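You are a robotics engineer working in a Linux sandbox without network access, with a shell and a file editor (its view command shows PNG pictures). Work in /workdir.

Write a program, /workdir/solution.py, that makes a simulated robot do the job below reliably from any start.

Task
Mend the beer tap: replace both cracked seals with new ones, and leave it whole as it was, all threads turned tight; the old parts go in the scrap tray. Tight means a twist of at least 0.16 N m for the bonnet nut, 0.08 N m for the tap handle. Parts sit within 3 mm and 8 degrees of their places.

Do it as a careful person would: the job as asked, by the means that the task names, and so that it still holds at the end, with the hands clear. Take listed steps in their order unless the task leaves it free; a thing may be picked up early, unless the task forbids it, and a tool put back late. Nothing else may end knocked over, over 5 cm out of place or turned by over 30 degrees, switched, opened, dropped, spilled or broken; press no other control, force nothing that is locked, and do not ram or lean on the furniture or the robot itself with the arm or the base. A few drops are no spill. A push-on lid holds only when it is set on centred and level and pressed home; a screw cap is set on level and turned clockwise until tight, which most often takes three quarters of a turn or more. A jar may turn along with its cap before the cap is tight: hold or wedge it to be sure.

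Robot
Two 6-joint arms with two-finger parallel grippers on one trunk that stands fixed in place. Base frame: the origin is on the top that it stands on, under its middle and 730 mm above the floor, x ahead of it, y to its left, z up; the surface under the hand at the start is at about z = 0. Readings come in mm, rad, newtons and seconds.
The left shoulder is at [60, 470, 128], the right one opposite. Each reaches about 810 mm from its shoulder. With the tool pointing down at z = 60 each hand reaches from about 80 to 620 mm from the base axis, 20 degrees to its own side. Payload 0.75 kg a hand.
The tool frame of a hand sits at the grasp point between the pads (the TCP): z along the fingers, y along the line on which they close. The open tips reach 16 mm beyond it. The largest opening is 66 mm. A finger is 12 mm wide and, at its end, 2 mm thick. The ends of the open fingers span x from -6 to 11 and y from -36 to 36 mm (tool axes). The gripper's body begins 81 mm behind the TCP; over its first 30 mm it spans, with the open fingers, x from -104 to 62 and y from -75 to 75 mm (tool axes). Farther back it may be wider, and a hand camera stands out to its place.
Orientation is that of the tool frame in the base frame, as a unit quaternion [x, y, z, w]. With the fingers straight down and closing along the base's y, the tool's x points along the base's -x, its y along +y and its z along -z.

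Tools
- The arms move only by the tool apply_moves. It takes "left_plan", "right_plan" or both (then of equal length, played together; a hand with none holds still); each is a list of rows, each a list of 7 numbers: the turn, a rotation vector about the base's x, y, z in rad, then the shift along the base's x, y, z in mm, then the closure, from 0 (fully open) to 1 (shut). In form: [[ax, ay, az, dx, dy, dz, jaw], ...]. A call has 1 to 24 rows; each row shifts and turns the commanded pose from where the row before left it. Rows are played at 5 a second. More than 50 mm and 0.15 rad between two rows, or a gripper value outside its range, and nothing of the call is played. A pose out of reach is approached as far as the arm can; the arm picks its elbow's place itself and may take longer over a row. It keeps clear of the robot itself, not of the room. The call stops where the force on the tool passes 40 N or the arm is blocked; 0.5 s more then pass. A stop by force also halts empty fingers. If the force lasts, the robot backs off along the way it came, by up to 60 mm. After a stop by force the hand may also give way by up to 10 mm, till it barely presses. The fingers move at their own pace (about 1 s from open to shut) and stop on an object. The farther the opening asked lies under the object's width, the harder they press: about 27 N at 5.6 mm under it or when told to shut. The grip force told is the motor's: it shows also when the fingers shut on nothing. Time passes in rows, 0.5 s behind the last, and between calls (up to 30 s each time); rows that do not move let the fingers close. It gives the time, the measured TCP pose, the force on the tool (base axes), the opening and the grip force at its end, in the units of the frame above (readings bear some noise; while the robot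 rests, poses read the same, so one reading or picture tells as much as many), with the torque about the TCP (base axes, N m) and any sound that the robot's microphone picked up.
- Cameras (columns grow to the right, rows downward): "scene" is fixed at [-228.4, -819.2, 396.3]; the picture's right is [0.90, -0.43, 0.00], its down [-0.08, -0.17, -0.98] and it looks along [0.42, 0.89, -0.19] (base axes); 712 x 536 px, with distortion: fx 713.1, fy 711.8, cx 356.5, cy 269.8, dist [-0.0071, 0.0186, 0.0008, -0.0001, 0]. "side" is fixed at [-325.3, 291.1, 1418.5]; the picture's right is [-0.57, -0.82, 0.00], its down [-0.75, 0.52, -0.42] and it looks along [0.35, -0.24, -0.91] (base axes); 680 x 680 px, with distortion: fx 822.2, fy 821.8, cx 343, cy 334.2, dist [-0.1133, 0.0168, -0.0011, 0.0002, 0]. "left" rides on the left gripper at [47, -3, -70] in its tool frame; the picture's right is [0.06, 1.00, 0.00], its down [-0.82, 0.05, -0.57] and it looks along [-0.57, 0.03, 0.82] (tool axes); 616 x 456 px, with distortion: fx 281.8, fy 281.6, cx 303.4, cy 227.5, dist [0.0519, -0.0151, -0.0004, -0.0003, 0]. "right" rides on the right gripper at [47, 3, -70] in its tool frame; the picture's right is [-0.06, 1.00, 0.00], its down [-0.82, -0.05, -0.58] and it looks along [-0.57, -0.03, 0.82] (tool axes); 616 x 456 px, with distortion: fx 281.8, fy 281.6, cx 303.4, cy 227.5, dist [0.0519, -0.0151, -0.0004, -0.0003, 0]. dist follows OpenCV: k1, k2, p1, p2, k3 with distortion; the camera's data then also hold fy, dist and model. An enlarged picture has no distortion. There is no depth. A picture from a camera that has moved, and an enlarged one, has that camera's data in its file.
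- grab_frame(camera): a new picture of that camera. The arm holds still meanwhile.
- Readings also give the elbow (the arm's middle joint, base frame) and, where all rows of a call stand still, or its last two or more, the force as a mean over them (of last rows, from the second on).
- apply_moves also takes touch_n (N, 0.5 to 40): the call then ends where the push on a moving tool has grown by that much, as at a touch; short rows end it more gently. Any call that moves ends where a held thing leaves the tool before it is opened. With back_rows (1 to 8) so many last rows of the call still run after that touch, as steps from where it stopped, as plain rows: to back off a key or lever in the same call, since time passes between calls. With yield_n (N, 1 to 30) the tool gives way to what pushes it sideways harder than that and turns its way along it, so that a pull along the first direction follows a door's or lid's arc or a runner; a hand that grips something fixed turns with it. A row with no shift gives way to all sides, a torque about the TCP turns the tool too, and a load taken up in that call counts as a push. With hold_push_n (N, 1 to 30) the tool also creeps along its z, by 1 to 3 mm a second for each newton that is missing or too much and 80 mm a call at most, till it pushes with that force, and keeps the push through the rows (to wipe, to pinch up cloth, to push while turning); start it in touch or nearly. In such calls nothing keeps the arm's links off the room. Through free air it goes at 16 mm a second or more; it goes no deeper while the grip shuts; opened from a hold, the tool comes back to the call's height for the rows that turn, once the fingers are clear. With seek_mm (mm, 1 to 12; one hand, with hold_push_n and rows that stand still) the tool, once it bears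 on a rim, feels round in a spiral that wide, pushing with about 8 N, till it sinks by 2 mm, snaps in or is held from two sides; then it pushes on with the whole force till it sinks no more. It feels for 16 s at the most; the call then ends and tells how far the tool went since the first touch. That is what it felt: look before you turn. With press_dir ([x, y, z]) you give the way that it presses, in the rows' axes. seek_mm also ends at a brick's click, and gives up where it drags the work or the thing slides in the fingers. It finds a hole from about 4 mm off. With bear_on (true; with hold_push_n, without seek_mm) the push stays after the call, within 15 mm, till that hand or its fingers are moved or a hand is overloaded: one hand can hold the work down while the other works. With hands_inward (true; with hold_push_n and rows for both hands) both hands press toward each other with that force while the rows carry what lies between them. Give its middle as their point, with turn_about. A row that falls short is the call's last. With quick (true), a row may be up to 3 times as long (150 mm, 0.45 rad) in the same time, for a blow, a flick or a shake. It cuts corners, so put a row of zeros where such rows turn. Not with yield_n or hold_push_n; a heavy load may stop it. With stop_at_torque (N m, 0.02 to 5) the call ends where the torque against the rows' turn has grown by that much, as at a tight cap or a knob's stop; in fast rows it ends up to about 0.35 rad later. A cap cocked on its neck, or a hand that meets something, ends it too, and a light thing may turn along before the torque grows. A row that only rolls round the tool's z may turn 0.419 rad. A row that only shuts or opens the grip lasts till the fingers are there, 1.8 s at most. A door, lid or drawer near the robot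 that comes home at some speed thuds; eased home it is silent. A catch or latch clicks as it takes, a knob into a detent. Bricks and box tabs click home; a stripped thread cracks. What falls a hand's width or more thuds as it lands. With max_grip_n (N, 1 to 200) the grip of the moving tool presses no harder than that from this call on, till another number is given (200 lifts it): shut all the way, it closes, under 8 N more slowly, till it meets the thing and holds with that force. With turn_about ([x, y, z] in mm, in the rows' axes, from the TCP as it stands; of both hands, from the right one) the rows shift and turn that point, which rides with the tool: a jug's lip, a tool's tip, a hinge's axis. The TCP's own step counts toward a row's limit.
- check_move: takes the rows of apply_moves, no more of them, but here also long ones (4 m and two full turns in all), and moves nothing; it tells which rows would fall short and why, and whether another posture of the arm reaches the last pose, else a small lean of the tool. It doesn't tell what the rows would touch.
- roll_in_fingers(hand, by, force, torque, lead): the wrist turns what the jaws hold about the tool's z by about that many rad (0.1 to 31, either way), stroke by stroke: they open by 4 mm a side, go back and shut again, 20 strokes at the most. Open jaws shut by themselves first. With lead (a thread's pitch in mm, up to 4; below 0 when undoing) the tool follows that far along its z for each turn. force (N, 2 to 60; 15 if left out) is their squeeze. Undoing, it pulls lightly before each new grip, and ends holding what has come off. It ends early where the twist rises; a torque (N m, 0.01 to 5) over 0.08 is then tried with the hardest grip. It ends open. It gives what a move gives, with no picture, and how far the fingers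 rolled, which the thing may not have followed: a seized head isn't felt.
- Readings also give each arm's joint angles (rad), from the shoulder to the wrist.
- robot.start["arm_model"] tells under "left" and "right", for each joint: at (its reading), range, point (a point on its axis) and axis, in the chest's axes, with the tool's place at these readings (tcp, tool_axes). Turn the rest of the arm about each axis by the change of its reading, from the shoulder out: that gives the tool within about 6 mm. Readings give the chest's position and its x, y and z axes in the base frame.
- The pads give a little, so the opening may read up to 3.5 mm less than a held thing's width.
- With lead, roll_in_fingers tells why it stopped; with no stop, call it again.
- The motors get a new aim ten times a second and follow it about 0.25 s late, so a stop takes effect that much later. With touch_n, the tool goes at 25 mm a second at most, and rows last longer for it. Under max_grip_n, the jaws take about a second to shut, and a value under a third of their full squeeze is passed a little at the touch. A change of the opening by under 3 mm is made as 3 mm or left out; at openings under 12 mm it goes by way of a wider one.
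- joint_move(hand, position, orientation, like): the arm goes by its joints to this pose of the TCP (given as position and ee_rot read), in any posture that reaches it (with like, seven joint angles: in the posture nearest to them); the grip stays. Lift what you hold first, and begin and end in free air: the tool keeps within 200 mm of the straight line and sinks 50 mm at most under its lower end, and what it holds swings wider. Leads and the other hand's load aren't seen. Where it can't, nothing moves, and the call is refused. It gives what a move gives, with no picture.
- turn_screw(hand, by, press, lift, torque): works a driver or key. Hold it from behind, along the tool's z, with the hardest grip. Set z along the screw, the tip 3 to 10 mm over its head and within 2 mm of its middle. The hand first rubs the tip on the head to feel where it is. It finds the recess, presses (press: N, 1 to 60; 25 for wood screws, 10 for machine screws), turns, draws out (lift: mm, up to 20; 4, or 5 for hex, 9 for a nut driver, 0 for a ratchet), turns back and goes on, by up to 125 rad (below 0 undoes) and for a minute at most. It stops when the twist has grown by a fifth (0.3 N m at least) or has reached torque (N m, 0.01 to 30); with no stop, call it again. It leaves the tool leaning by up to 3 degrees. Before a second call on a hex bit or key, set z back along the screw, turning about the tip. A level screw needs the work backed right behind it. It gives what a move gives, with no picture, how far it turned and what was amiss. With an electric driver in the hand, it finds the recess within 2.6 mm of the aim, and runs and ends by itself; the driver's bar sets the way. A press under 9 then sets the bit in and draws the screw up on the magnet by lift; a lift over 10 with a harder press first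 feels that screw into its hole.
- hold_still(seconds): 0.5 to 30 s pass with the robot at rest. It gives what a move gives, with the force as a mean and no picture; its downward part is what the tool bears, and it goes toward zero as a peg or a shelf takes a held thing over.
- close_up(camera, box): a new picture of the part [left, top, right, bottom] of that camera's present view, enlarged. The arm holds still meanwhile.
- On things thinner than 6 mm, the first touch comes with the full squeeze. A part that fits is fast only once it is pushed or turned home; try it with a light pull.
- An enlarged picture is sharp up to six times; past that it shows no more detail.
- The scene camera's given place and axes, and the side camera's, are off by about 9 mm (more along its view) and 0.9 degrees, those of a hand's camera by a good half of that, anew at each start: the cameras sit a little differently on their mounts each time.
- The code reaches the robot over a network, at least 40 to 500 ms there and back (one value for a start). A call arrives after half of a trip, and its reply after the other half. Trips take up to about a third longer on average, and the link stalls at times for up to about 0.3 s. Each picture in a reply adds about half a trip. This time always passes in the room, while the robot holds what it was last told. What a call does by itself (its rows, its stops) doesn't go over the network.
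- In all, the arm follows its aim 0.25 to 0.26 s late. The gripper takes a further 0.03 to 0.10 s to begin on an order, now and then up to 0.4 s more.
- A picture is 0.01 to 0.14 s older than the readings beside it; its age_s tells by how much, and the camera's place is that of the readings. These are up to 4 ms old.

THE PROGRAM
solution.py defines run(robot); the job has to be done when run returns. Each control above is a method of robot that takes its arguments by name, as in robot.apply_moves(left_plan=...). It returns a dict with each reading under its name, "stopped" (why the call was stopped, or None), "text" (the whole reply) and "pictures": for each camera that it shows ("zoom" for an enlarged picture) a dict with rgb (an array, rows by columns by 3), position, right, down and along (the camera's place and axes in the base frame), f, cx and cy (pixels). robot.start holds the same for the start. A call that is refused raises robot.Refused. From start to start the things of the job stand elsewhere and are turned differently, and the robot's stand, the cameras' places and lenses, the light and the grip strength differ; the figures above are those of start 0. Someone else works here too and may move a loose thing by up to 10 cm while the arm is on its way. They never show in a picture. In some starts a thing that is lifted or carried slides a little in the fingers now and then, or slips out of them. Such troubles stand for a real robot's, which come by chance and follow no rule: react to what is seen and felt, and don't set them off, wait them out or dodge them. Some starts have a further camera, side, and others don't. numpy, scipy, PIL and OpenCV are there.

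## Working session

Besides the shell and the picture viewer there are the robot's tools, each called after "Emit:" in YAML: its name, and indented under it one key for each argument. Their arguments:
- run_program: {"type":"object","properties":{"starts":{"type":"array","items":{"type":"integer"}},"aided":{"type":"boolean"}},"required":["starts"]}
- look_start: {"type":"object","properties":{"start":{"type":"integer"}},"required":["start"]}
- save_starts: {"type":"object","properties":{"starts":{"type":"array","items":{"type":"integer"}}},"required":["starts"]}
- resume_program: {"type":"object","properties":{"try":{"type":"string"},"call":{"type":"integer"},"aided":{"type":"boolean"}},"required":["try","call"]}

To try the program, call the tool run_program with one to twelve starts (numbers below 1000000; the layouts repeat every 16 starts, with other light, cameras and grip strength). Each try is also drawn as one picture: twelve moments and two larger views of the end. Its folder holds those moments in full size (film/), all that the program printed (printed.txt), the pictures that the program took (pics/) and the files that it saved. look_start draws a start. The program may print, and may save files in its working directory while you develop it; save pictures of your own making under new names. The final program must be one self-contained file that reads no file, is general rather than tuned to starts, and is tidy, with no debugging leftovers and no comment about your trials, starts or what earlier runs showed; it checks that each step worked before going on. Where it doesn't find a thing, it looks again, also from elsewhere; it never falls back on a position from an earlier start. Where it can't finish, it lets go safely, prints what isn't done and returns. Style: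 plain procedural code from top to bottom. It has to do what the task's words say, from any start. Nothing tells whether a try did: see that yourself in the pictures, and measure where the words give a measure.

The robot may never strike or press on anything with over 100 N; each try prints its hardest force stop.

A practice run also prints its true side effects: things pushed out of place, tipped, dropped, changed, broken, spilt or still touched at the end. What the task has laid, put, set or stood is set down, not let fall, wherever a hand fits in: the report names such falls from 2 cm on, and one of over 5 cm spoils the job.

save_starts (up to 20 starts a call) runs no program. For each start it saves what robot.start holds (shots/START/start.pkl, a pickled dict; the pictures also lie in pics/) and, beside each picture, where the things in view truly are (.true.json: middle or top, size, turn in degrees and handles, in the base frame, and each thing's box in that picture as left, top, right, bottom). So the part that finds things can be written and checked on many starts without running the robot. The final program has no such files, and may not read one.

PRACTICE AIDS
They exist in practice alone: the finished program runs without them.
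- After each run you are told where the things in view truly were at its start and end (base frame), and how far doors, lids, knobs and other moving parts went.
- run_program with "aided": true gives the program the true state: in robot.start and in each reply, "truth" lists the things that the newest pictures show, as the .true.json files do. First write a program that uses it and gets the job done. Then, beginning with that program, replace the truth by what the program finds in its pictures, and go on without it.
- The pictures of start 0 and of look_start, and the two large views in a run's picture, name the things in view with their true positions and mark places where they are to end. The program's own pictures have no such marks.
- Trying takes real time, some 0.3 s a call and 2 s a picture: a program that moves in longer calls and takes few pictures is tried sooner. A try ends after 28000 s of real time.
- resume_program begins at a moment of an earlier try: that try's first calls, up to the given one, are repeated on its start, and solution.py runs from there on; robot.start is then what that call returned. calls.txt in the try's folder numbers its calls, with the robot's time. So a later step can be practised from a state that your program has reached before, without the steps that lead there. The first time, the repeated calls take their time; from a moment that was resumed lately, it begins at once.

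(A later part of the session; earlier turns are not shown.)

```bash
cd /workdir && cat src/a_geom.py src/b_things.py src/c_edges.py
```

```text
"""Mend the beer tap: strip it, scrap both cracked seals, fit the new ones and screw it together again.

Everything is located with the hand cameras by fitting edge models to their pictures. The tap is fixed,
so each sight of it also tells how far a hand truly is from where its motors read it.
Lengths are in mm, angles in rad; poses are 4 x 4 matrices.
"""
import re
from itertools import islice, product
from types import SimpleNamespace

import cv2
import numpy as np
from scipy.spatial.transform import Rotation
from devlog import note, keep, audit  # DEV


class Trouble(Exception):
    """A step could not be done."""


# ---------------------------------------------------------------- geometry
X, Y, Z = np.eye(3)


def rot(v):
    return Rotation.from_rotvec(v).as_matrix()


def rotvec(R):
    return Rotation.from_matrix(R).as_rotvec()


def frame(p=(0, 0, 0), R=np.eye(3)):
    T = np.eye(4)
    T[:3, :3], T[:3, 3] = R, p
    return T


def inv(T):
    return frame(-T[:3, :3].T @ T[:3, 3], T[:3, :3].T)


def carry(T, points):
    return np.asarray(points, float) @ T[:3, :3].T + T[:3, 3]


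def norm(v):
    return np.linalg.norm(v, axis=-1)


def unit(v):
    v = np.asarray(v, float)
    return v / (norm(v)[..., None] + 1e-12)


def wrap(angle):
    return (angle + np.pi) % (2 * np.pi) - np.pi


def turn_between(a, b):
    """Rotation vector of the shortest turn that takes direction a to direction b."""
    axis = np.cross(a, b)
    return unit(axis) * np.arctan2(norm(axis), np.dot(a, b))


def on_table(x, y, yaw=0.0, z=0.0):
    return frame([x, y, z], rot(yaw * Z))


def raised(T, height):
    return frame(height * Z) @ T


def tilt_of(T):
    return norm(turn_between(Z, T[:3, 2]))


def heading(T):
    return np.arctan2(T[1, 0], T[0, 0])


def tool_pose(point, yaw, lean=(0, 0, 0)):
    """The tool pointing down, turned by yaw about the vertical and then leant by a rotation vector."""
    return frame(point, rot(lean) @ rot(yaw * Z) @ np.diag([-1.0, 1, -1]))


# ---------------------------------------------------------------- the things and their edges
ANY, GREY, SHINY, DARK, RED = range(5)
NO = None
NECK_TOP = 88.5
NOWHERE = frame(-2000 * Z)


def line(a, b, out, kind, n):
    """Edge samples as rows: point, tangent, direction away from the thing, kind."""
    a, b = np.array(a, float), np.array(b, float)
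    t = (np.arange(n)[:, None] + 0.5) / n
    return np.hstack([a + t * (b - a), np.tile([*unit(b - a), *out, kind], (n, 1))])


def circle(centre, radius, kind, n, sign=1):
    a = (np.arange(n) + 0.5) * 2 * np.pi / n
    radial = np.column_stack([np.cos(a), np.sin(a), 0 * a])
    return np.column_stack([centre + radius * radial, np.cross(Z, radial), sign * radial, np.full(n, kind)])


def rectangle(x0, x1, y, z, kind, step):
    nx, ny = int((x1 - x0) / step) + 2, int(2 * y / step) + 2
    return np.vstack([line((x0, -y, z), (x1, -y, z), -Y, kind, nx), line((x0, y, z), (x1, y, z), Y, kind, nx),
                      line((x0, -y, z), (x0, y, z), -X, kind, ny), line((x1, -y, z), (x1, y, z), X, kind, ny)])


def carry_edges(T, edges):
    return np.hstack([carry(T, edges[:, :3]), edges[:, 3:6] @ T[:3, :3].T, edges[:, 6:9] @ T[:3, :3].T, edges[:, 9:]])


def lathe_edges(profile, eye):
    """Rims and outlines of a turned shape. Profile rows, outside up and inside down: radius, height, kind of rim, kind of outline."""
    rows = [np.zeros((0, 10))]
    top = max(range(len(profile)), key=lambda i: profile[i][1])
    for i, (r, z, rim, outline) in enumerate(profile):
        if rim is not None:
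            rows.append(circle(z * Z, r, rim, int(16 + 2.5 * r), 1 if i <= top else -1))
        if outline is not None:
            r2, z2 = profile[i + 1][:2]
            spread = np.arccos(np.clip((r + (r2 - r) / (z2 - z) * (eye[2] - z)) / norm(eye[:2]), -1, 1))
            for a in np.arctan2(eye[1], eye[0]) + np.array([-spread, spread]) if spread else ():
                radial = np.array([np.cos(a), np.sin(a), 0])
                rows.append(line(r * radial + z * Z, r2 * radial + z2 * Z, radial, outline, int(1 + abs(z2 - z) / 2)))
    return np.vstack(rows)


def in_lathe(profile, points):
    r, z = norm(points[..., :2]), points[..., 2]
    inside = np.zeros(r.shape, bool)
    for a, b in zip(profile, profile[1:] + profile[:1]):
        if a[1] != b[1]:
            inside ^= ((a[1] > z) != (b[1] > z)) & (r < a[0] + (z - a[1]) * (b[0] - a[0]) / (b[1] - a[1]))
    return inside


def box_distance(box, points):
    beyond = np.maximum(box[0] - points, points - box[1])
    return norm(np.maximum(beyond, 0)) + np.minimum(beyond.max(-1), 0)


def corners(box):
    return np.array([[x, y, z] for x in box[:, 0] for y in box[:, 1] for z in box[:, 2]])


class Thing(SimpleNamespace):
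    """A record that equals only itself."""
    __eq__, __ne__ = object.__eq__, object.__ne__


def make(name, pose, lathes=(), blocks=(), lines=np.zeros((0, 10)), **facts):
    """A thing of turned shapes (profile, pose), blocks (lowest and highest corner) and further edges."""
    blocks = [np.array(block, float) for block in blocks]
    bounds = list(blocks)
    for profile, T in lathes:
        r, z = np.array([row[:2] for row in profile]).T
        ends = carry(T, corners(np.array([[-r.max(), -r.max(), z.min()], [r.max(), r.max(), z.max()]])))
        bounds.append(np.array([ends.min(0), ends.max(0)]))
    return Thing(name=name, pose=pose, lathes=lathes, blocks=blocks, lines=lines, bounds=bounds, **facts)


def make_tap(pose):
    """Plate, bracket and body. Its frame: on the table under the neck, x toward the bracket."""
    body = [(0, -55, NO, NO), (19.75, -55, NO, NO), (19.75, -53, NO, ANY), (19.75, -37, NO, NO), (12.4, -37, NO, ANY), (12.4, -20, NO, NO),
            (14.9, -14, NO, ANY), (14.9, 25.8, NO, ANY), (8.9, 34, NO, NO), (0, 34, NO, NO)]
    neck = [(0, 55, NO, NO), (13.5, 55, NO, NO), (13.5, 70, NO, ANY), (13.5, NECK_TOP, ANY, NO), (7.2, NECK_TOP, NO, NO), (7.2, 92.5, NO, NO),
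            (6.2, 92.5, ANY, NO), (6.2, 70, NO, NO), (0, 70, NO, NO)]
    screws = [circle(np.array([x, y, 7.7]), 3.8, ANY, 12) for x in (-22, 71.8) for y in (-46.9, 46.9)]
    return make("tap", pose, [(body, frame(54 * Z, rot(-np.pi / 2 * Y))), (neck, frame())],
                [[(-35, -59, 0), (85, 59, 5.5)], [(56.4, -28.6, 0), (62.6, 28.6, 82.8)], [(-66, -9, 15), (-38, 9, 64)]],
                np.vstack([rectangle(-35.5, 85.2, 59.8, 6.2, GREY, 4), rectangle(55.9, 63.1, 29.1, 83.3, ANY, 2.5), *screws]))


def make_part(name, profile, askew=None, least_share=0.55, **facts):
    """A turned part, its frame at the middle of the face it rests on. On the tap that face is seat mm above the table.

    It is gripped hold mm above that face, where it is width wide, by the point pad of the tool.
    Loose, it may lie at any of its tilts; on the tap it may stand askew. It counts as seen where least_share of its edges are found.
    """
    return make(name, NOWHERE, [(profile, frame())], soft=facts["looks"] == RED, askew=askew, least_share=least_share, **facts)


def make_handle():
    dome = [(7.7 + 6.7 * np.cos(a), 62.6 + 6.7 * np.sin(a), NO, DARK) for a in np.radians([-5, 2, 8, 14, *range(18, 56, 2), 64, 74])]
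    profile = [(0, 0, NO, NO), (10.45, 0, ANY, ANY), (10.45, 11.4, ANY, NO), (9.83, 11.41, NO, DARK), *dome, (7.6, 69.3, NO, NO), (0, 69.3, NO, NO)]
    return make_part("tap handle", profile, looks=DARK, tilts=(0, 1.5), seat=140.7, hold=57, pad=(0, 0, 0), width=27.5,
                     thread=5.5, tight=0.08, askew=frame(1.5 * X, rot(0.04 * Y)))


def make_nut():
    profile = [(18.88, 0, ANY, ANY), (18.88, 34.4, ANY, NO), (13.84, 39.4, ANY, NO), (5.62, 39.4, ANY, NO), (5.62, 0, NO, NO)]
    return make_part("bonnet nut", profile, looks=SHINY, tilts=(0, np.pi / 2, np.pi), seat=84.1, hold=27, pad=(0, 0, 0), width=37.8,
                     thread=4.6, tight=0.16)


def make_lever():
    profile = [(0, -27, NO, NO), (2.4, -27, NO, NO), (2.4, 0, NO, NO), (9.9, 0, SHINY, NO), (11.5, 2.7, SHINY, SHINY), (11.5, 7.3, SHINY, NO),
               (9.9, 10, ANY, NO), (7, 10, NO, NO), (7, 14, NO, NO), (4, 18.3, NO, ANY), (4, 48.8, NO, NO), (2.9, 50, ANY, NO), (0, 50, NO, NO)]
    return make_part("lever", profile, looks=SHINY, tilts=(1.35, 1.75), seat=NECK_TOP + 10, hold=40, pad=(1.5, 0, 0), width=8)


def make_seal(name, kind, seat):
    bore = RED if kind == RED else NO
    profile = [(12.4, 0.6, kind, kind), (12.4, 9.4, kind, NO), (11.8, 10, NO, NO), (8.8, 10, NO, NO), (8.0, 9.4, bore, NO), (8.0, 0.6, bore, NO)]
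    perched_on_spigot = frame([1.5, 0, 2.6], rot(0.23 * Y)) if seat == NECK_TOP else None
    return make_part(name, profile, looks=kind, tilts=(0, 0.55, np.pi / 2), seat=seat, hold=4.5, pad=(2.9, 0, 15), width=25,
                     askew=perched_on_spigot, least_share=0.35)


def make_tray():
    walls = [[(-65, -50, 0), (-62, 50, 25)], [(62, -50, 0), (65, 50, 25)], [(-65, -50, 0), (65, -47, 25)], [(-65, 47, 0), (65, 50, 25)]]
    return make("scrap tray", NOWHERE, blocks=[[(-65, -50, 0), (65, 50, 0.5)]] + walls)


def make_block():
    return make("spares block", NOWHERE, blocks=[[(-60, -33, 0), (60, 33, 15)], [(-38, -8, 0), (38, 8, 28)]])


def make_leaflet():
    """Its frame: at the middle of its lower edge, x into its face, z up along the face."""
    return make("leaflet", NOWHERE, blocks=[[(0, -212, 0), (120, 212, 330)]])


def make_robot():
    """The camera mast and the feet of the arms."""
    mast = [[(-45, -45, 0), (45, 45, 50)], [(-36, -36, 0), (36, 36, 110)], [(-150, -25, 0), (15, 25, 500)]]
    foot = np.array([[(-45, -104, 0), (165, 104, 14)], [(0, -60, 0), (120, 60, 160)], [(-150, -55, 0), (0, 55, 85)]])
    return make("robot", frame(), blocks=[*mast, *(foot + 470 * Y), *(foot - 470 * Y)])


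def make_gripper(pose):
    return make("gripper", pose, blocks=[[(-31, -56, -80), (31, 56, 16)], [(-112, -78, -260), (72, 78, -70)]])


def finger_edges(gap):
    """The edges of both fingers that a hand's own camera sees, in the tool frame."""
    edges = []
    for side in (-1, 1):
        near, far, outer, heel, far_heel = (np.array([[7.4, -0.07, 16.05], [-1.96, -0.04, 15.8], [7.86, 1.66, 16], [13.8, 14.9, -14],
                                                      [-12.82, 2.96, -14]]) + Y * gap / 2) * [1, side, 1]
        edges += [line(near + 0.1 * (far - near), far + 0.1 * (near - far), Z, DARK, 16), line(outer + 0.04 * (heel - outer), heel, X, DARK, 30),
                  line(far + 0.04 * (far_heel - far), far_heel, -side * Y, DARK, 30)]
    return np.vstack(edges)


def finger_points(gap, side):
    """Points on one finger's surface, from its tip to near its root, in the tool frame."""
    sections = np.array([[16, -2, 8, 0, 2], [-14, -13.5, 14, 0, 15], [-45, -31, 29, 0, 23], [-62, -28, 26, 0, 23]])
    points = []
    for z in (16, 10, 3, -5, -14, -24, -34, -45, -62):
        x0, x1, y0, y1 = (np.interp(-z, -sections[:, 0], column) for column in sections.T[1:])
        points += [(x, side * (gap / 2 + y), z) for x in (x0, (x0 + x1) / 2, x1) for y in (y0, y1)]
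    return np.array(points)


def gripper_points(gap):
    """Points on the fingers, the rail, both cameras and the wrist, in the tool frame."""
    def lattice(xs, ys, zs):
        return np.array([(x, y, z) for x in xs for y in ys for z in zs], float)
    return np.vstack([finger_points(gap, 1), finger_points(gap, -1),
                      lattice((-33, 0, 33), (-78, -52, -26, 26, 52, 78), (-80, -112)), lattice((45, 72), (-12, 12), (-70, -96)),
                      lattice((-55, -84, -112), (-22, 0, 22), (-105, -150)), lattice((-40, 40), (-40, 40), (-150, -200))])


# ---------------------------------------------------------------- fitting edges to a picture
def pixels(view, points):
    cam = carry(inv(view.pose), points)
    return view.f * cam[..., :2] / np.maximum(cam[..., 2:], 1.0) + view.centre


def in_view(view, uv, margin=4):
    h, w = view.hidden.shape
    u, v = uv[..., 0], uv[..., 1]
    return (u > margin) & (u < w - margin) & (v > margin) & (v < h - margin) & (
        view.hidden[np.clip(v, 0, h - 1).astype(int), np.clip(u, 0, w - 1).astype(int)] == 0)


def sample(image, uv):
    return cv2.remap(image, uv.astype(np.float32), None, cv2.INTER_LINEAR, borderMode=cv2.BORDER_REPLICATE)


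def response(change, kind):
    """How much a change of the channels, going outward, looks like an edge of each kind."""
    return np.choose(kind.astype(int), [norm(change), change[..., 1], norm(change), change[..., 0], -change[..., 2]])


def place_edges(view, edges):
    """Pixels and outward normals of edge samples."""
    uv = pixels(view, edges[:, :3])
    normal = unit(pixels(view, edges[:, :3] + 0.2 * edges[:, 3:6]) - uv)[:, ::-1] * [1, -1]
    outward = pixels(view, edges[:, :3] + 0.2 * edges[:, 6:9]) - uv
    return uv, normal * np.where(np.sum(normal * outward, 1) < 0, -1, 1)[:, None]


def is_inside(thing, points):
    points = carry(inv(thing.pose), points)
    return np.any([in_lathe(profile, carry(inv(T), points)) for profile, T in thing.lathes]
                  + [np.all((points > block[0]) & (points < block[1]), -1) for block in thing.blocks], 0)


def seen_edges(view, thing, others=()):
    """The edge samples of a thing, in its frame, that neither it nor one of the others hides. Shiny, dark and red edges count only as outlines."""
    eye = view.pose[:3, 3]
    edges = np.vstack([thing.lines] + [carry_edges(T, lathe_edges(profile, carry(inv(thing.pose @ T), eye))) for profile, T in thing.lathes])
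    points = carry(thing.pose, edges[:, :3] + 0.3 * edges[:, 6:9])[:, None]
    steps = np.r_[1:20, 20:220:3][:, None] * unit(eye - points)
    faint = (edges[:, 9] >= SHINY) & is_inside(thing, points - steps[:, :30]).any(1)
    return edges[~faint & ~np.any([is_inside(solid, points + steps) for solid in [thing, *others]], (0, 2))]


def search_edges(view, uv, normal, kind, reach):
    """Offset along its normal to the likeliest edge near each sample, and that edge's strength."""
    s = np.arange(-np.ceil(2 * reach) - 2, np.ceil(2 * reach) + 3)
    profile = np.mean([sample(view.channels, (uv + side * normal[:, ::-1] * [1, -1])[:, None] + s[:, None] * normal[:, None])
                       for side in (-1.5, 0, 1.5)], 0)
    e = response(profile[:, 2:] - profile[:, :-2], kind[:, None])
    left, mid, right, s = e[:, :-2], e[:, 1:-1], e[:, 2:], s[2:-2]
    merit = np.where((mid > left) & (mid >= right), np.sqrt(np.clip(mid, 0, 0.5)), 0) * np.exp(-0.5 * (s / reach) ** 2)
    rows, best = np.arange(len(uv)), merit.argmax(1)
    left, mid, right = left[rows, best], mid[rows, best], right[rows, best]
    offset = s[best] + np.clip(0.5 * (left - right) / np.minimum(left - 2 * mid + right, -1e-6), -0.5, 0.5)
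    return offset, np.where(merit.max(1) > 0, mid, 0)


def edge_scores(view, uv, normal, kind, width):
    """How well each set of edge samples (first axis) lies on edges of the picture, from 0 to 1."""
    soft = cv2.GaussianBlur(view.channels, (0, 0), 0.6 * width)
    change = sample(soft, uv + width * normal) - sample(soft, uv - width * normal)
    return np.mean(np.clip(response(change, kind) / 0.25, -0.3, 1) * in_view(view, uv, 0), -1)


def slide_edges(view, T, edges, reach):
    """The pose T shifted across the view, by up to reach mm, to the three places where its edges match best."""
    edges = carry_edges(T, edges)
    scales = view.f / carry(inv(view.pose), edges[:, :3])[:, 2:]
    uv, normal = place_edges(view, edges)
    step = max(1.5 / np.median(scales), reach / 20)
    steps = np.arange(-(reach // step), reach // step + 1) * step
    grid = np.stack(np.meshgrid(steps, steps), -1).reshape(-1, 2)
    scores = edge_scores(view, uv + grid[:, None] * scales, normal, edges[:, 9], step * np.median(scales)) * (1 - 0.1 * (norm(grid) / reach) ** 2)
    peaks = np.flatnonzero(scores == cv2.dilate(scores.reshape(len(steps), -1), np.ones((5, 5))).ravel())
    return [frame(view.pose[:3, :2] @ grid[i]) @ T for i in peaks[np.argsort(-scores[peaks])[:3]]]


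def fit_edges(view, T, edges, prior, spread, pivot, reaches=(12, 8, 5, 3, 2, 1.5)):
    """Refine the pose T till the edges lie on the picture's. Returns it, the share of the edges that were found, and their number.

    spread is how far the pose may lie from prior: turns about pivot (rad), then shifts (mm), in the thing's axes.
    """
    pivot, weight = np.asarray(pivot, float), 1 / np.asarray(spread, float) ** 2
    for reach in reaches:
        uv, normal = place_edges(view, carry_edges(T, edges))
        seen = in_view(view, uv)
        if seen.sum() < 15:
            return prior, 0.0, 0
        points, normal = edges[seen, :3], normal[seen]
        offset, strength = search_edges(view, uv[seen], normal, edges[seen, 9], reach)
        target = uv[seen] + offset[:, None] * normal
        trust = np.clip((strength - 0.03) / 0.12, 0, 1)
        for _ in range(4):
            C = inv(view.pose) @ T
            cam = carry(C, points)
            error = np.sum((target - pixels(view, carry(T, points))) * normal, 1)
            pull = view.f / cam[:, 2:] * np.column_stack([normal, -np.sum(normal * cam[:, :2], 1) / cam[:, 2]]) @ C[:3, :3]
            J = np.hstack([np.cross(points - pivot, pull), pull])
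            w = trust / (1 + (error / (0.4 * reach + 0.2)) ** 2) ** 2 / (0.5 * reach + 1.5) ** 2
            D = inv(prior) @ T
            off = np.r_[rotvec(D[:3, :3]), carry(D, pivot) - pivot]
            step = np.linalg.solve(J.T @ (w[:, None] * J) + np.diag(weight), J.T @ (w * error) - weight * off)
            T = T @ frame(pivot + step[3:] - rot(step[:3]) @ pivot, rot(step[:3]))
    found = (np.abs(error) < 1.5) & (strength > 0.06)
    view.debug = getattr(view, "debug", []) + [(pixels(view, carry(T, points)), found)]  # DEV
    return T, found.mean(), int(found.sum())
```

```bash
cd /workdir && cat src/d_arm.py && sed -n 1,190p src/e_see.py
```

```text
# ---------------------------------------------------------------- arms
UPPER_ARM, FOREARM, WRIST, LONGEST = 305.94, 300.0, 199.7, 599.0
WIDEST = 66.0
SLACK = 12  # how far friction lets a hand hang under the height it is sent to
MOST_LAG = np.array([8, 8, 14, 0.06, 0.06, 0.03])


def make_hand(robot, name, side):
    """A hand's true pose is the read one, shifted and twisted. Its command runs ahead of the read one by lag."""
    lens = robot.start["pictures"][name]
    return SimpleNamespace(name=name, side=side, shoulder=np.array([60, side * 470.0, 128]), shift=np.zeros(3), twist=np.eye(3),
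                           lag=np.zeros(6), jaw=0.0, held=None, grip=None, f=lens["f"], centre=np.array([lens["cx"], lens["cy"]]),
                           size=np.array(lens["rgb"].shape[1::-1]), gains=None, mount=None, calibrated=False)


def joints_for(hand, T):
    """Waist, shoulder, elbow, forearm roll, wrist pitch and wrist roll that put the tool at T."""
    w = T[:3, 3] - WRIST * T[:3, 2] - hand.shoulder
    waist = np.arctan2(w[1], w[0])
    elbow = np.arccos(np.clip((w @ w - UPPER_ARM ** 2 - FOREARM ** 2) / (2 * UPPER_ARM * FOREARM), -1, 1))
    shoulder = np.arctan2(norm(w[:2]), w[2]) - np.arctan2(FOREARM * np.sin(elbow), UPPER_ARM + FOREARM * np.cos(elbow))
    M = (rot(waist * Z) @ rot((shoulder + elbow) * Y)).T @ T[:3, :3]
    return np.array([waist, shoulder, elbow, np.arctan2(M[1, 2], M[0, 2]), np.arccos(M[2, 2]), np.arctan2(M[2, 1], -M[2, 0])])


def true_pose(hand):
    return frame(hand.read[:3, 3] + hand.shift, hand.twist @ hand.read[:3, :3])


def as_read(hand, T):
    return frame(T[:3, 3] - hand.shift, hand.twist.T @ T[:3, :3])


def in_reach(hand, T, elbow=0.3):
    q = joints_for(hand, as_read(hand, T))
    past_mast = hand.side * q[0] > -np.pi / 2 or hand.side * T[1, 3] > 100
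    return past_mast and elbow < q[2] < 2.6 and 0.5 < q[4] < 2.12 and abs(q[5]) < 2.95


def lean_and_yaw(hand, T):
    """Split a tool orientation as tool_pose builds it, with the yaw that keeps the wrist inside its range."""
    lean = turn_between(-Z, T[:3, 2])
    y = rot(-lean) @ T[:3, 1]
    middle = joints_for(hand, T)[0]
    return lean, middle + wrap(np.arctan2(-y[0], y[1]) - middle)


def poses_between(hand, a, b, stride):
    """Poses along the straight way from a to b, the last one being b."""
    (lean_a, yaw_a), (lean_b, yaw_b) = lean_and_yaw(hand, a), lean_and_yaw(hand, b)
    turn = norm(lean_b - lean_a) + abs(yaw_b - yaw_a)
    n = int(max(norm(b[:3, 3] - a[:3, 3]) / stride, turn / 0.14)) + 1
    return [tool_pose(a[:3, 3] + t * (b[:3, 3] - a[:3, 3]), yaw_a + t * (yaw_b - yaw_a), lean_a + t * (lean_b - lean_a))
            for t in np.arange(1, n + 1) / n]


def take_readings(job, reply):
    for hand in job.hands:
        hand.read = frame(reply[hand.name + "_position"], Rotation.from_quat(reply[hand.name + "_ee_rot"]).as_matrix())
        hand.gap, hand.squeeze = reply[hand.name + "_finger_gap"], reply[hand.name + "_finger_force"]
        hand.push, hand.moment = reply[hand.name + "_wrist_force"][2], reply[hand.name + "_moment"][2]
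        if reply.get("stopped"):
            hand.aim = hand.read
        if hand.held:
            hand.held.pose = true_pose(hand) @ inv(hand.grip)


def play(job, hand, aims, **options):
    """Command these poses one after the other. Returns why the arm was stopped, or None.

    A soft seal can set off the alarm for a lost load while it is still gripped: the move then goes on.
    """
    while aims:
        chunk, aims = aims[:24], aims[24:]
        rows = [[*rotvec(b[:3, :3] @ a[:3, :3].T).tolist(), *(b[:3, 3] - a[:3, 3]).tolist(), float(hand.jaw)]
                for a, b in zip([hand.aim] + chunk, chunk)]
        reply = job.robot.apply_moves(**{hand.name + "_plan": rows}, **options)
        hand.aim = chunk[-1]
        take_readings(job, reply)
        if reply["stopped"] or "out of reach" in reply["text"]:
            note("STOP", hand.name, reply["stopped"] or [k + v for k, v in reply.items() if "reach" in k])  # DEV
            hand.aim = hand.read
            alarm = re.search(r"row (\d+) \((\w+) hand\): the held thing left the tool", reply["text"])
            if not alarm:
                return reply["stopped"] or "out of reach"
            loser = job.hands[alarm[2] == "right"]
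            if loser.held and (loser.gap < loser.held.width - 7 or loser.squeeze < 0.5):
                part, loser.held = loser.held, None
                raise Trouble(f"the {part.name} has slipped out of the fingers")
            left_over = chunk[min(int(alarm[1]), len(chunk) - 1):]
            aims = poses_between(hand, hand.aim, left_over[0], 15) + left_over[1:] + aims
    return None


def aim_for(hand, T):
    """The command that brings the tool to a true pose, or as near as the arm stretches. The straighter the arm, the more it sags."""
    sag = np.interp(joints_for(hand, T)[2], [0.7, 1.6], [9, 1])
    aim = frame(T[:3, 3] - hand.shift + hand.lag[:3] + sag * Z, rot(hand.lag[3:]) @ hand.twist.T @ T[:3, :3])
    arm = aim[:3, 3] - WRIST * aim[:3, 2] - hand.shoulder
    return frame(-max(norm(arm) - LONGEST, 0) * unit(arm)) @ aim


def sent_pose(hand):
    """The true pose that the present command stands for."""
    return hand.aim @ inv(aim_for(hand, true_pose(hand))) @ true_pose(hand)


def steer(job, hand, targets, stride=40, **options):
    """Go along straight lines through true poses, and come to rest."""
    aims = [hand.aim]
    for target in targets:
        aims += poses_between(hand, aims[-1], aim_for(hand, target), stride)
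    return play(job, hand, aims[1:] + aims[-1:], **options)


def settle(job, hand, target, tip=0.0, within=0.6):
    """Come down on a pose in free air, again and again, till the point that lies tip along the tool's z is right over its place.

    Friction lets the joints stick anywhere near their aim: each approach shakes them loose, and its miss corrects the next.
    """
    outward = unit([*(target[:2, 3] - hand.shoulder[:2]), 0])
    above = raised(target, 22) @ frame(R=rot(target[:3, :3].T @ (0.02 * outward)))
    for attempt in range(12):
        steer(job, hand, [above, above, raised(target, 8), target], 7.5)
        now = true_pose(hand)
        error = np.r_[target[:3, 3] - now[:3, 3], rotvec(target[:3, :3] @ now[:3, :3].T)]
        hand.lag = np.clip(hand.lag + error - 0.5 * np.clip(error, -2, 2), -MOST_LAG, MOST_LAG)
        miss = carry(target, tip * Z) - carry(now, tip * Z)
        if max(norm(miss[:2]), abs(miss[2]) / 2.5) < within * (1 + attempt / 12):
            break
    audit(job, hand)  # DEV
    note("   settled", attempt, miss, "lag", hand.lag[:3], np.degrees(hand.lag[3:]), "elbow", joints_for(hand, hand.read)[2], np.degrees(rotvec(target[:3, :3] @ now[:3, :3].T)))  # DEV
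    if max(norm(miss[:2]), abs(miss[2]) / 2.5) > 2 * within + 2:
        raise Trouble(f"the {hand.name} hand doesn't get where it is sent")


def open_jaws(job, hand, gap):
    hand.jaw, hand.held = 1 - min(gap / WIDEST, 1), None
    play(job, hand, [hand.aim] * 2, max_grip_n=200)


def shut_jaws(job, hand):
    hand.jaw = 1.0
    for _ in range(6):
        before = hand.gap
        play(job, hand, [hand.aim] * 2, max_grip_n=30)
        if before - hand.gap < 0.4:
            break


def squeeze_felt(job, hand):
    forces = []
    for _ in range(3):
        play(job, hand, [hand.aim])
        forces.append(hand.squeeze)
    return np.mean(forces)


def pinch(job, hand, seal, pose):
    """Close on a seal only as far as it takes to hold it, so that it keeps its shape. The jaws land only roughly where they are sent.

    A cracked seal comes off its seat best in a grip in which it hardly gives, so that is tried for first.
    """
    gap = seal.width - 3.6
    for attempt in range(-8 if seal in job.old and seal in job.fitted else 0, 6):
        open_jaws(job, hand, seal.width + 8)
        if not -2.5 < true_pose(hand)[2, 3] - pose[2, 3] < 1:
            settle(job, hand, pose, seal.pad[2])
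        open_jaws(job, hand, gap)
        force, give = squeeze_felt(job, hand), seal.width - hand.gap
        note("   pinch", gap, hand.gap, force, true_pose(hand)[2, 3] - pose[2, 3])  # DEV
        holds = force > 3 and give < 2.6 if attempt < 0 else force > 1.4 and give < 4.8
        if holds and give > -0.3 and true_pose(hand)[2, 3] - pose[2, 3] < 1.8:
            break
        if attempt >= 0 and not holds:
            gap += 0.5 if force > 1.4 else -0.5


def swing_to(job, hand, target):
    """A move by the joints, after which the commanded pose is known exactly."""
    aim = aim_for(hand, target)
    take_readings(job, job.robot.joint_move(hand=hand.name, position=aim[:3, 3].tolist(),
                                            orientation=Rotation.from_matrix(aim[:3, :3]).as_quat().tolist()))
    hand.aim = aim


# ---------------------------------------------------------------- seeing
TABLE_COLOUR = np.array([165, 135, 95])


def cover(view, points, margin, hidden=1):
    """Mark the part of a view that these points span as hidden, or as not hidden."""
    hull = cv2.convexHull(pixels(view, points).astype(np.int32))
    cv2.fillConvexPoly(view.hidden, hull, hidden)
    cv2.polylines(view.hidden, [hull], True, hidden, int(2 * margin * view.f / 100) + 1)


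def cover_fingers(view, hand):
    for side in (-1, 1):
        cover(view, carry(true_pose(hand), finger_points(hand.gap, side)), 0.5)


def table_colour(rgb):
    """The commonest warm hue in the part of a hand's picture that its fingers leave free."""
    colours = cv2.GaussianBlur(rgb, (0, 0), 2)[:len(rgb) // 3:3, ::3].reshape(-1, 3) + 1.0
    hues = np.log(colours[:, :2] / colours[:, 2:])
    hue = np.median(hues[(hues[:, 0] > 0.25) & (hues[:, 0] < 1.1) & (colours[:, 0] > 50)], 0)
    return np.median(colours[norm(hues - hue) < 0.15], 0)


def take_view(job, hand, points=None, margin=12):
    """A picture from a hand's camera, enlarged around some points. Its channels are brightness, warmth and redness."""
    take_readings(job, job.robot.hold_still(seconds=0.5))
    middle, half = hand.size / 2, hand.size / 2
    if points is not None:
        uv = pixels(SimpleNamespace(pose=true_pose(hand) @ hand.mount, f=hand.f, centre=hand.centre), points)
        low, high = np.clip(uv.min(0) - margin, 0, hand.size), np.clip(uv.max(0) + margin, 0, hand.size)
        half = half * np.clip(np.max((high - low) / hand.size), 0.2, 1)
        middle = np.clip((low + high) / 2, half, hand.size - half)
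    pic = job.robot.close_up(camera=hand.name, box=[int(v) for v in (*(middle - half), *(middle + half))])["pictures"]["zoom"]
    return as_view(hand, pic)


def as_view(hand, pic):
    if hand.mount is None:
        u, _, vt = np.linalg.svd(np.column_stack([pic["right"], pic["down"], pic["along"]]))
        hand.mount = inv(hand.read) @ frame(pic["position"], u @ vt)
        hand.gains = TABLE_COLOUR / table_colour(pic["rgb"])
    r, g, b = cv2.split(cv2.GaussianBlur((pic["rgb"] * hand.gains).astype(np.float32), (0, 0), 0.8))
    view = SimpleNamespace(pose=true_pose(hand) @ hand.mount, f=pic["f"], centre=np.array([pic["cx"], pic["cy"]]),
                           channels=cv2.merge([(r + g + b) / 280, 2 * (r - b) / (r + b + 30), 2 * (r - g) / (r + g + 30)]),
                           hidden=np.zeros(r.shape, np.uint8), hand=hand, read=hand.read)
    cover_fingers(view, hand)
    view.rgb = np.clip(pic["rgb"] * hand.gains, 0, 255).astype(np.uint8)  # DEV
    return view


def calibrate_camera(job, hand):
    """Find how the camera truly sits on its hand, from the open fingers in its picture. Tells whether they were made out."""
    view, tool = take_view(job, hand), true_pose(hand)
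    view.hidden[:] = 0
    edges = finger_edges(hand.gap)
    starts = [T for farther in (-16, -8, 0, 8, 16) for T in slide_edges(view, frame(farther * view.pose[:3, 2]) @ tool, edges, 16)]
    fits = [fit_edges(view, T, edges, tool, [0.008] * 3 + [6] * 3, hand.mount[:3, 3], (16, 10, 6, 4, 2, 1.5, 1.5)) for T in starts]
    T, share, _ = max(fits, key=lambda fit: fit[1])
    note("   camera", share, (inv(tool) @ T)[:3, 3])  # DEV
    if share < 0.85:
        return False
    hand.mount = inv(T) @ view.pose
    return True


def is_placed(thing):
    return thing.pose is not NOWHERE


def outline_points(thing):
    return carry(thing.pose, np.vstack([corners(box) for box in thing.bounds]))


def shaded(view, things):
    """The same view with these things hidden."""
    view = SimpleNamespace(**{**vars(view), "hidden": view.hidden.copy()})
    for thing in filter(is_placed, things):
        for box in thing.bounds:
            cover(view, carry(thing.pose, corners(box)), 1.5)
    return view


def assembly(pose, parts):
    """The tap as one thing with these parts in their seats."""
    tap = make_tap(pose)
    return make("tap", pose, tap.lathes + [(part.lathes[0][0], frame(part.seat * Z)) for part in parts], tap.blocks, tap.lines)


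def fit_thing(view, thing, others, spread, pivot, slide, squash=1.0):
    """Fit a thing, squashed along its y, to a view from where it is thought to be. Returns its pose, and the share and number of edges found."""
    view.call = thing, [Thing(**vars(o)) for o in others], spread, pivot, slide, squash  # DEV
    moved, shape = Thing(**vars(thing)), np.where(np.arange(10) == 1, squash, 1)
    edges = seen_edges(view, moved, others) * shape
    if len(edges) < 15:
        return thing.pose, 0.0, 0
    fits = []
    for start in slide_edges(view, thing.pose, edges, slide)[:1 if slide < 5 else 3]:
        moved.pose = fit_edges(view, start, edges, thing.pose, spread, pivot, (20, 12, 8, 5)[slide < 10:])[0]
        fits.append(fit_edges(view, moved.pose, seen_edges(view, moved, others) * shape, thing.pose, spread, pivot, (5, 3, 2, 1.5)))
        if fits[-1][1] > 0.75:
            break
    else:
        fits.append(fit_edges(view, thing.pose, edges, thing.pose, spread, pivot, (5, 3, 2, 1.5)))
    best = max(fits, key=lambda fit: fit[1]); fit_edges(view, best[0], seen_edges(view, Thing(**{**vars(thing), "pose": best[0]}), others) * shape, best[0], play_of(1e-4, 1e-3), pivot, (1.5,))  # DEV
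    return max(fits, key=lambda fit: fit[1])


def correct_by_tap(job, view, loose=1.0):
    """Learn from the tap in a view where that camera, and so its hand, truly is. Tells whether the tap was seen."""
    tcp = (inv(job.tap.pose) @ view.pose @ inv(view.hand.mount))[:3, 3]
    T, share, count = fit_thing(view, assembly(job.tap.pose, job.fitted), [part for part in job.parts if part not in job.fitted],
                                loose * np.array([0.015] * 3 + [3] * 3), tcp, 8 * loose)
    keep(view, "tap %.2f %d" % (share, count), assembly(job.tap.pose, job.fitted), T, [p.name for p in job.fitted])  # DEV
    note("   tap", view.hand.name, round(share, 2), count, carry(job.tap.pose @ inv(T), carry(job.tap.pose, tcp)) - carry(job.tap.pose, tcp), np.degrees(rotvec(job.tap.pose[:3, :3] @ T[:3, :3].T)))  # DEV
    if share < (0.65 if count > 130 else 0.7) or count < 60:
        return False
    adopt(view, job.tap.pose @ inv(T) @ view.pose)
    return True


def sight_tap(job, hand):
    """Correct a hand's pose by the tap, if its camera has enough of the tap before it."""
    tap = assembly(job.tap.pose, job.fitted)
    blind = SimpleNamespace(pose=true_pose(hand) @ hand.mount, f=hand.f, centre=hand.centre, hidden=np.zeros(hand.size[::-1], np.uint8))
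    cover_fingers(blind, hand)
    points = carry(tap.pose, seen_edges(blind, tap)[:, :3])
    points = points[in_view(blind, pixels(blind, points))]
    if len(points) < 100:
        return False
    view = take_view(job, hand, points)
    return correct_by_tap(job, view) or correct_by_tap(job, view, 3)


def fit_part(job, view, part, start, spread, squash=1.0):
    """Fit a part that lies within about spread of the pose start. Returns its pose and the share of its edges that were found."""
    others = [job.tap] + [other for other in job.parts if other is not part]
    T, share, count = fit_thing(view, Thing(**{**vars(part), "pose": start}), others, spread, part.hold * Z, 2.5 * max(spread), squash)
    return T, share * (count >= 20)


def play_of(tilt, shift):
    return [tilt, tilt, 0.001, shift, shift, shift]


def sight_part(job, hand, part, spread):
    """Take a close look at a part where it is thought to be, and correct its pose. Tells whether it is there."""
    view = take_view(job, hand, outline_points(part), 8 + 6 * max(spread))
    T, share = fit_part(job, view, part, part.pose, spread)
    keep(view, "%s %.2f" % (part.name, share), part, T)  # DEV
    note("   part", part.name, round(share, 2), T[:3, 3] - part.pose[:3, 3], np.degrees(turn_between(part.pose[:3, 2], T[:3, 2])))  # DEV
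    if share < part.least_share:
        return False
    part.pose = T
    return True


def sight_askew(job, hand, part):
    """Tell whether a part is on the tap, straight or askew to any side, and correct its pose. In doubt, only a new seal counts as askew."""
    seat = raised(job.tap.pose, part.seat)
    view = take_view(job, hand, carry(seat, corners(part.bounds[0])), 24)
    starts = [seat] + [seat @ on_table(0, 0, yaw) @ part.askew for yaw in np.arange(8) * np.pi / 4]
    fits = [fit_part(job, view, part, start, play_of(0.02, 1)) for start in starts]
    part.pose = max(fits, key=lambda fit: fit[1] + (0.3 if part in job.new else -1) * tilt_of(fit[0]))[0]
    share = max(share for _, share in fits)
    fit_part(job, view, part, part.pose, play_of(0.01, 0.2)); keep(view, "askew %.2f" % share, part, part.pose)  # DEV
    note("   askew", part.name, np.array([f[1] for f in fits]) * 100, part.pose[:3, 3] - seat[:3, 3], np.degrees(tilt_of(part.pose)))  # DEV
    return share > part.least_share


def clasp(hand, part):
    """Note that the hand now holds this part. The pads have drawn it into the plane between them."""
    P = inv(true_pose(hand)) @ part.pose
    R = rot(turn_between(P[:3, 2], P[:3, 2] * [1, 0, 1])) @ P[:3, :3]
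    hand.held, hand.grip = part, inv(frame(carry(P, part.hold * Z) * [1, 0, 1], R) @ frame(-part.hold * Z))


def likely_holds(view, part, pose):
    """The poses, slid and swivelled in the xz plane of this one, at which a part's edges best match a view."""
    shifts = np.array(list(product(range(-9, 10), [0], range(-12, 13))))
    hold, found = frame(part.hold * Z), []
    for swivel in np.arange(-12, 13) * 0.05:
        T = pose @ hold @ frame(R=rot(swivel * Y)) @ inv(hold)
        edges = carry_edges(T, seen_edges(view, Thing(**{**vars(part), "pose": T})))
        uv = pixels(view, edges[:, :3] + (shifts @ T[:3, :3].T)[:, None])
        scores = edge_scores(view, uv, place_edges(view, edges)[1], edges[:, 9], view.f / 250) - 0.003 * norm(shifts)
        found.append((scores.max(), T @ frame(shifts[scores.argmax()])))
    return [T for _, T in sorted(found, key=lambda match: -match[0])[:6]]
```

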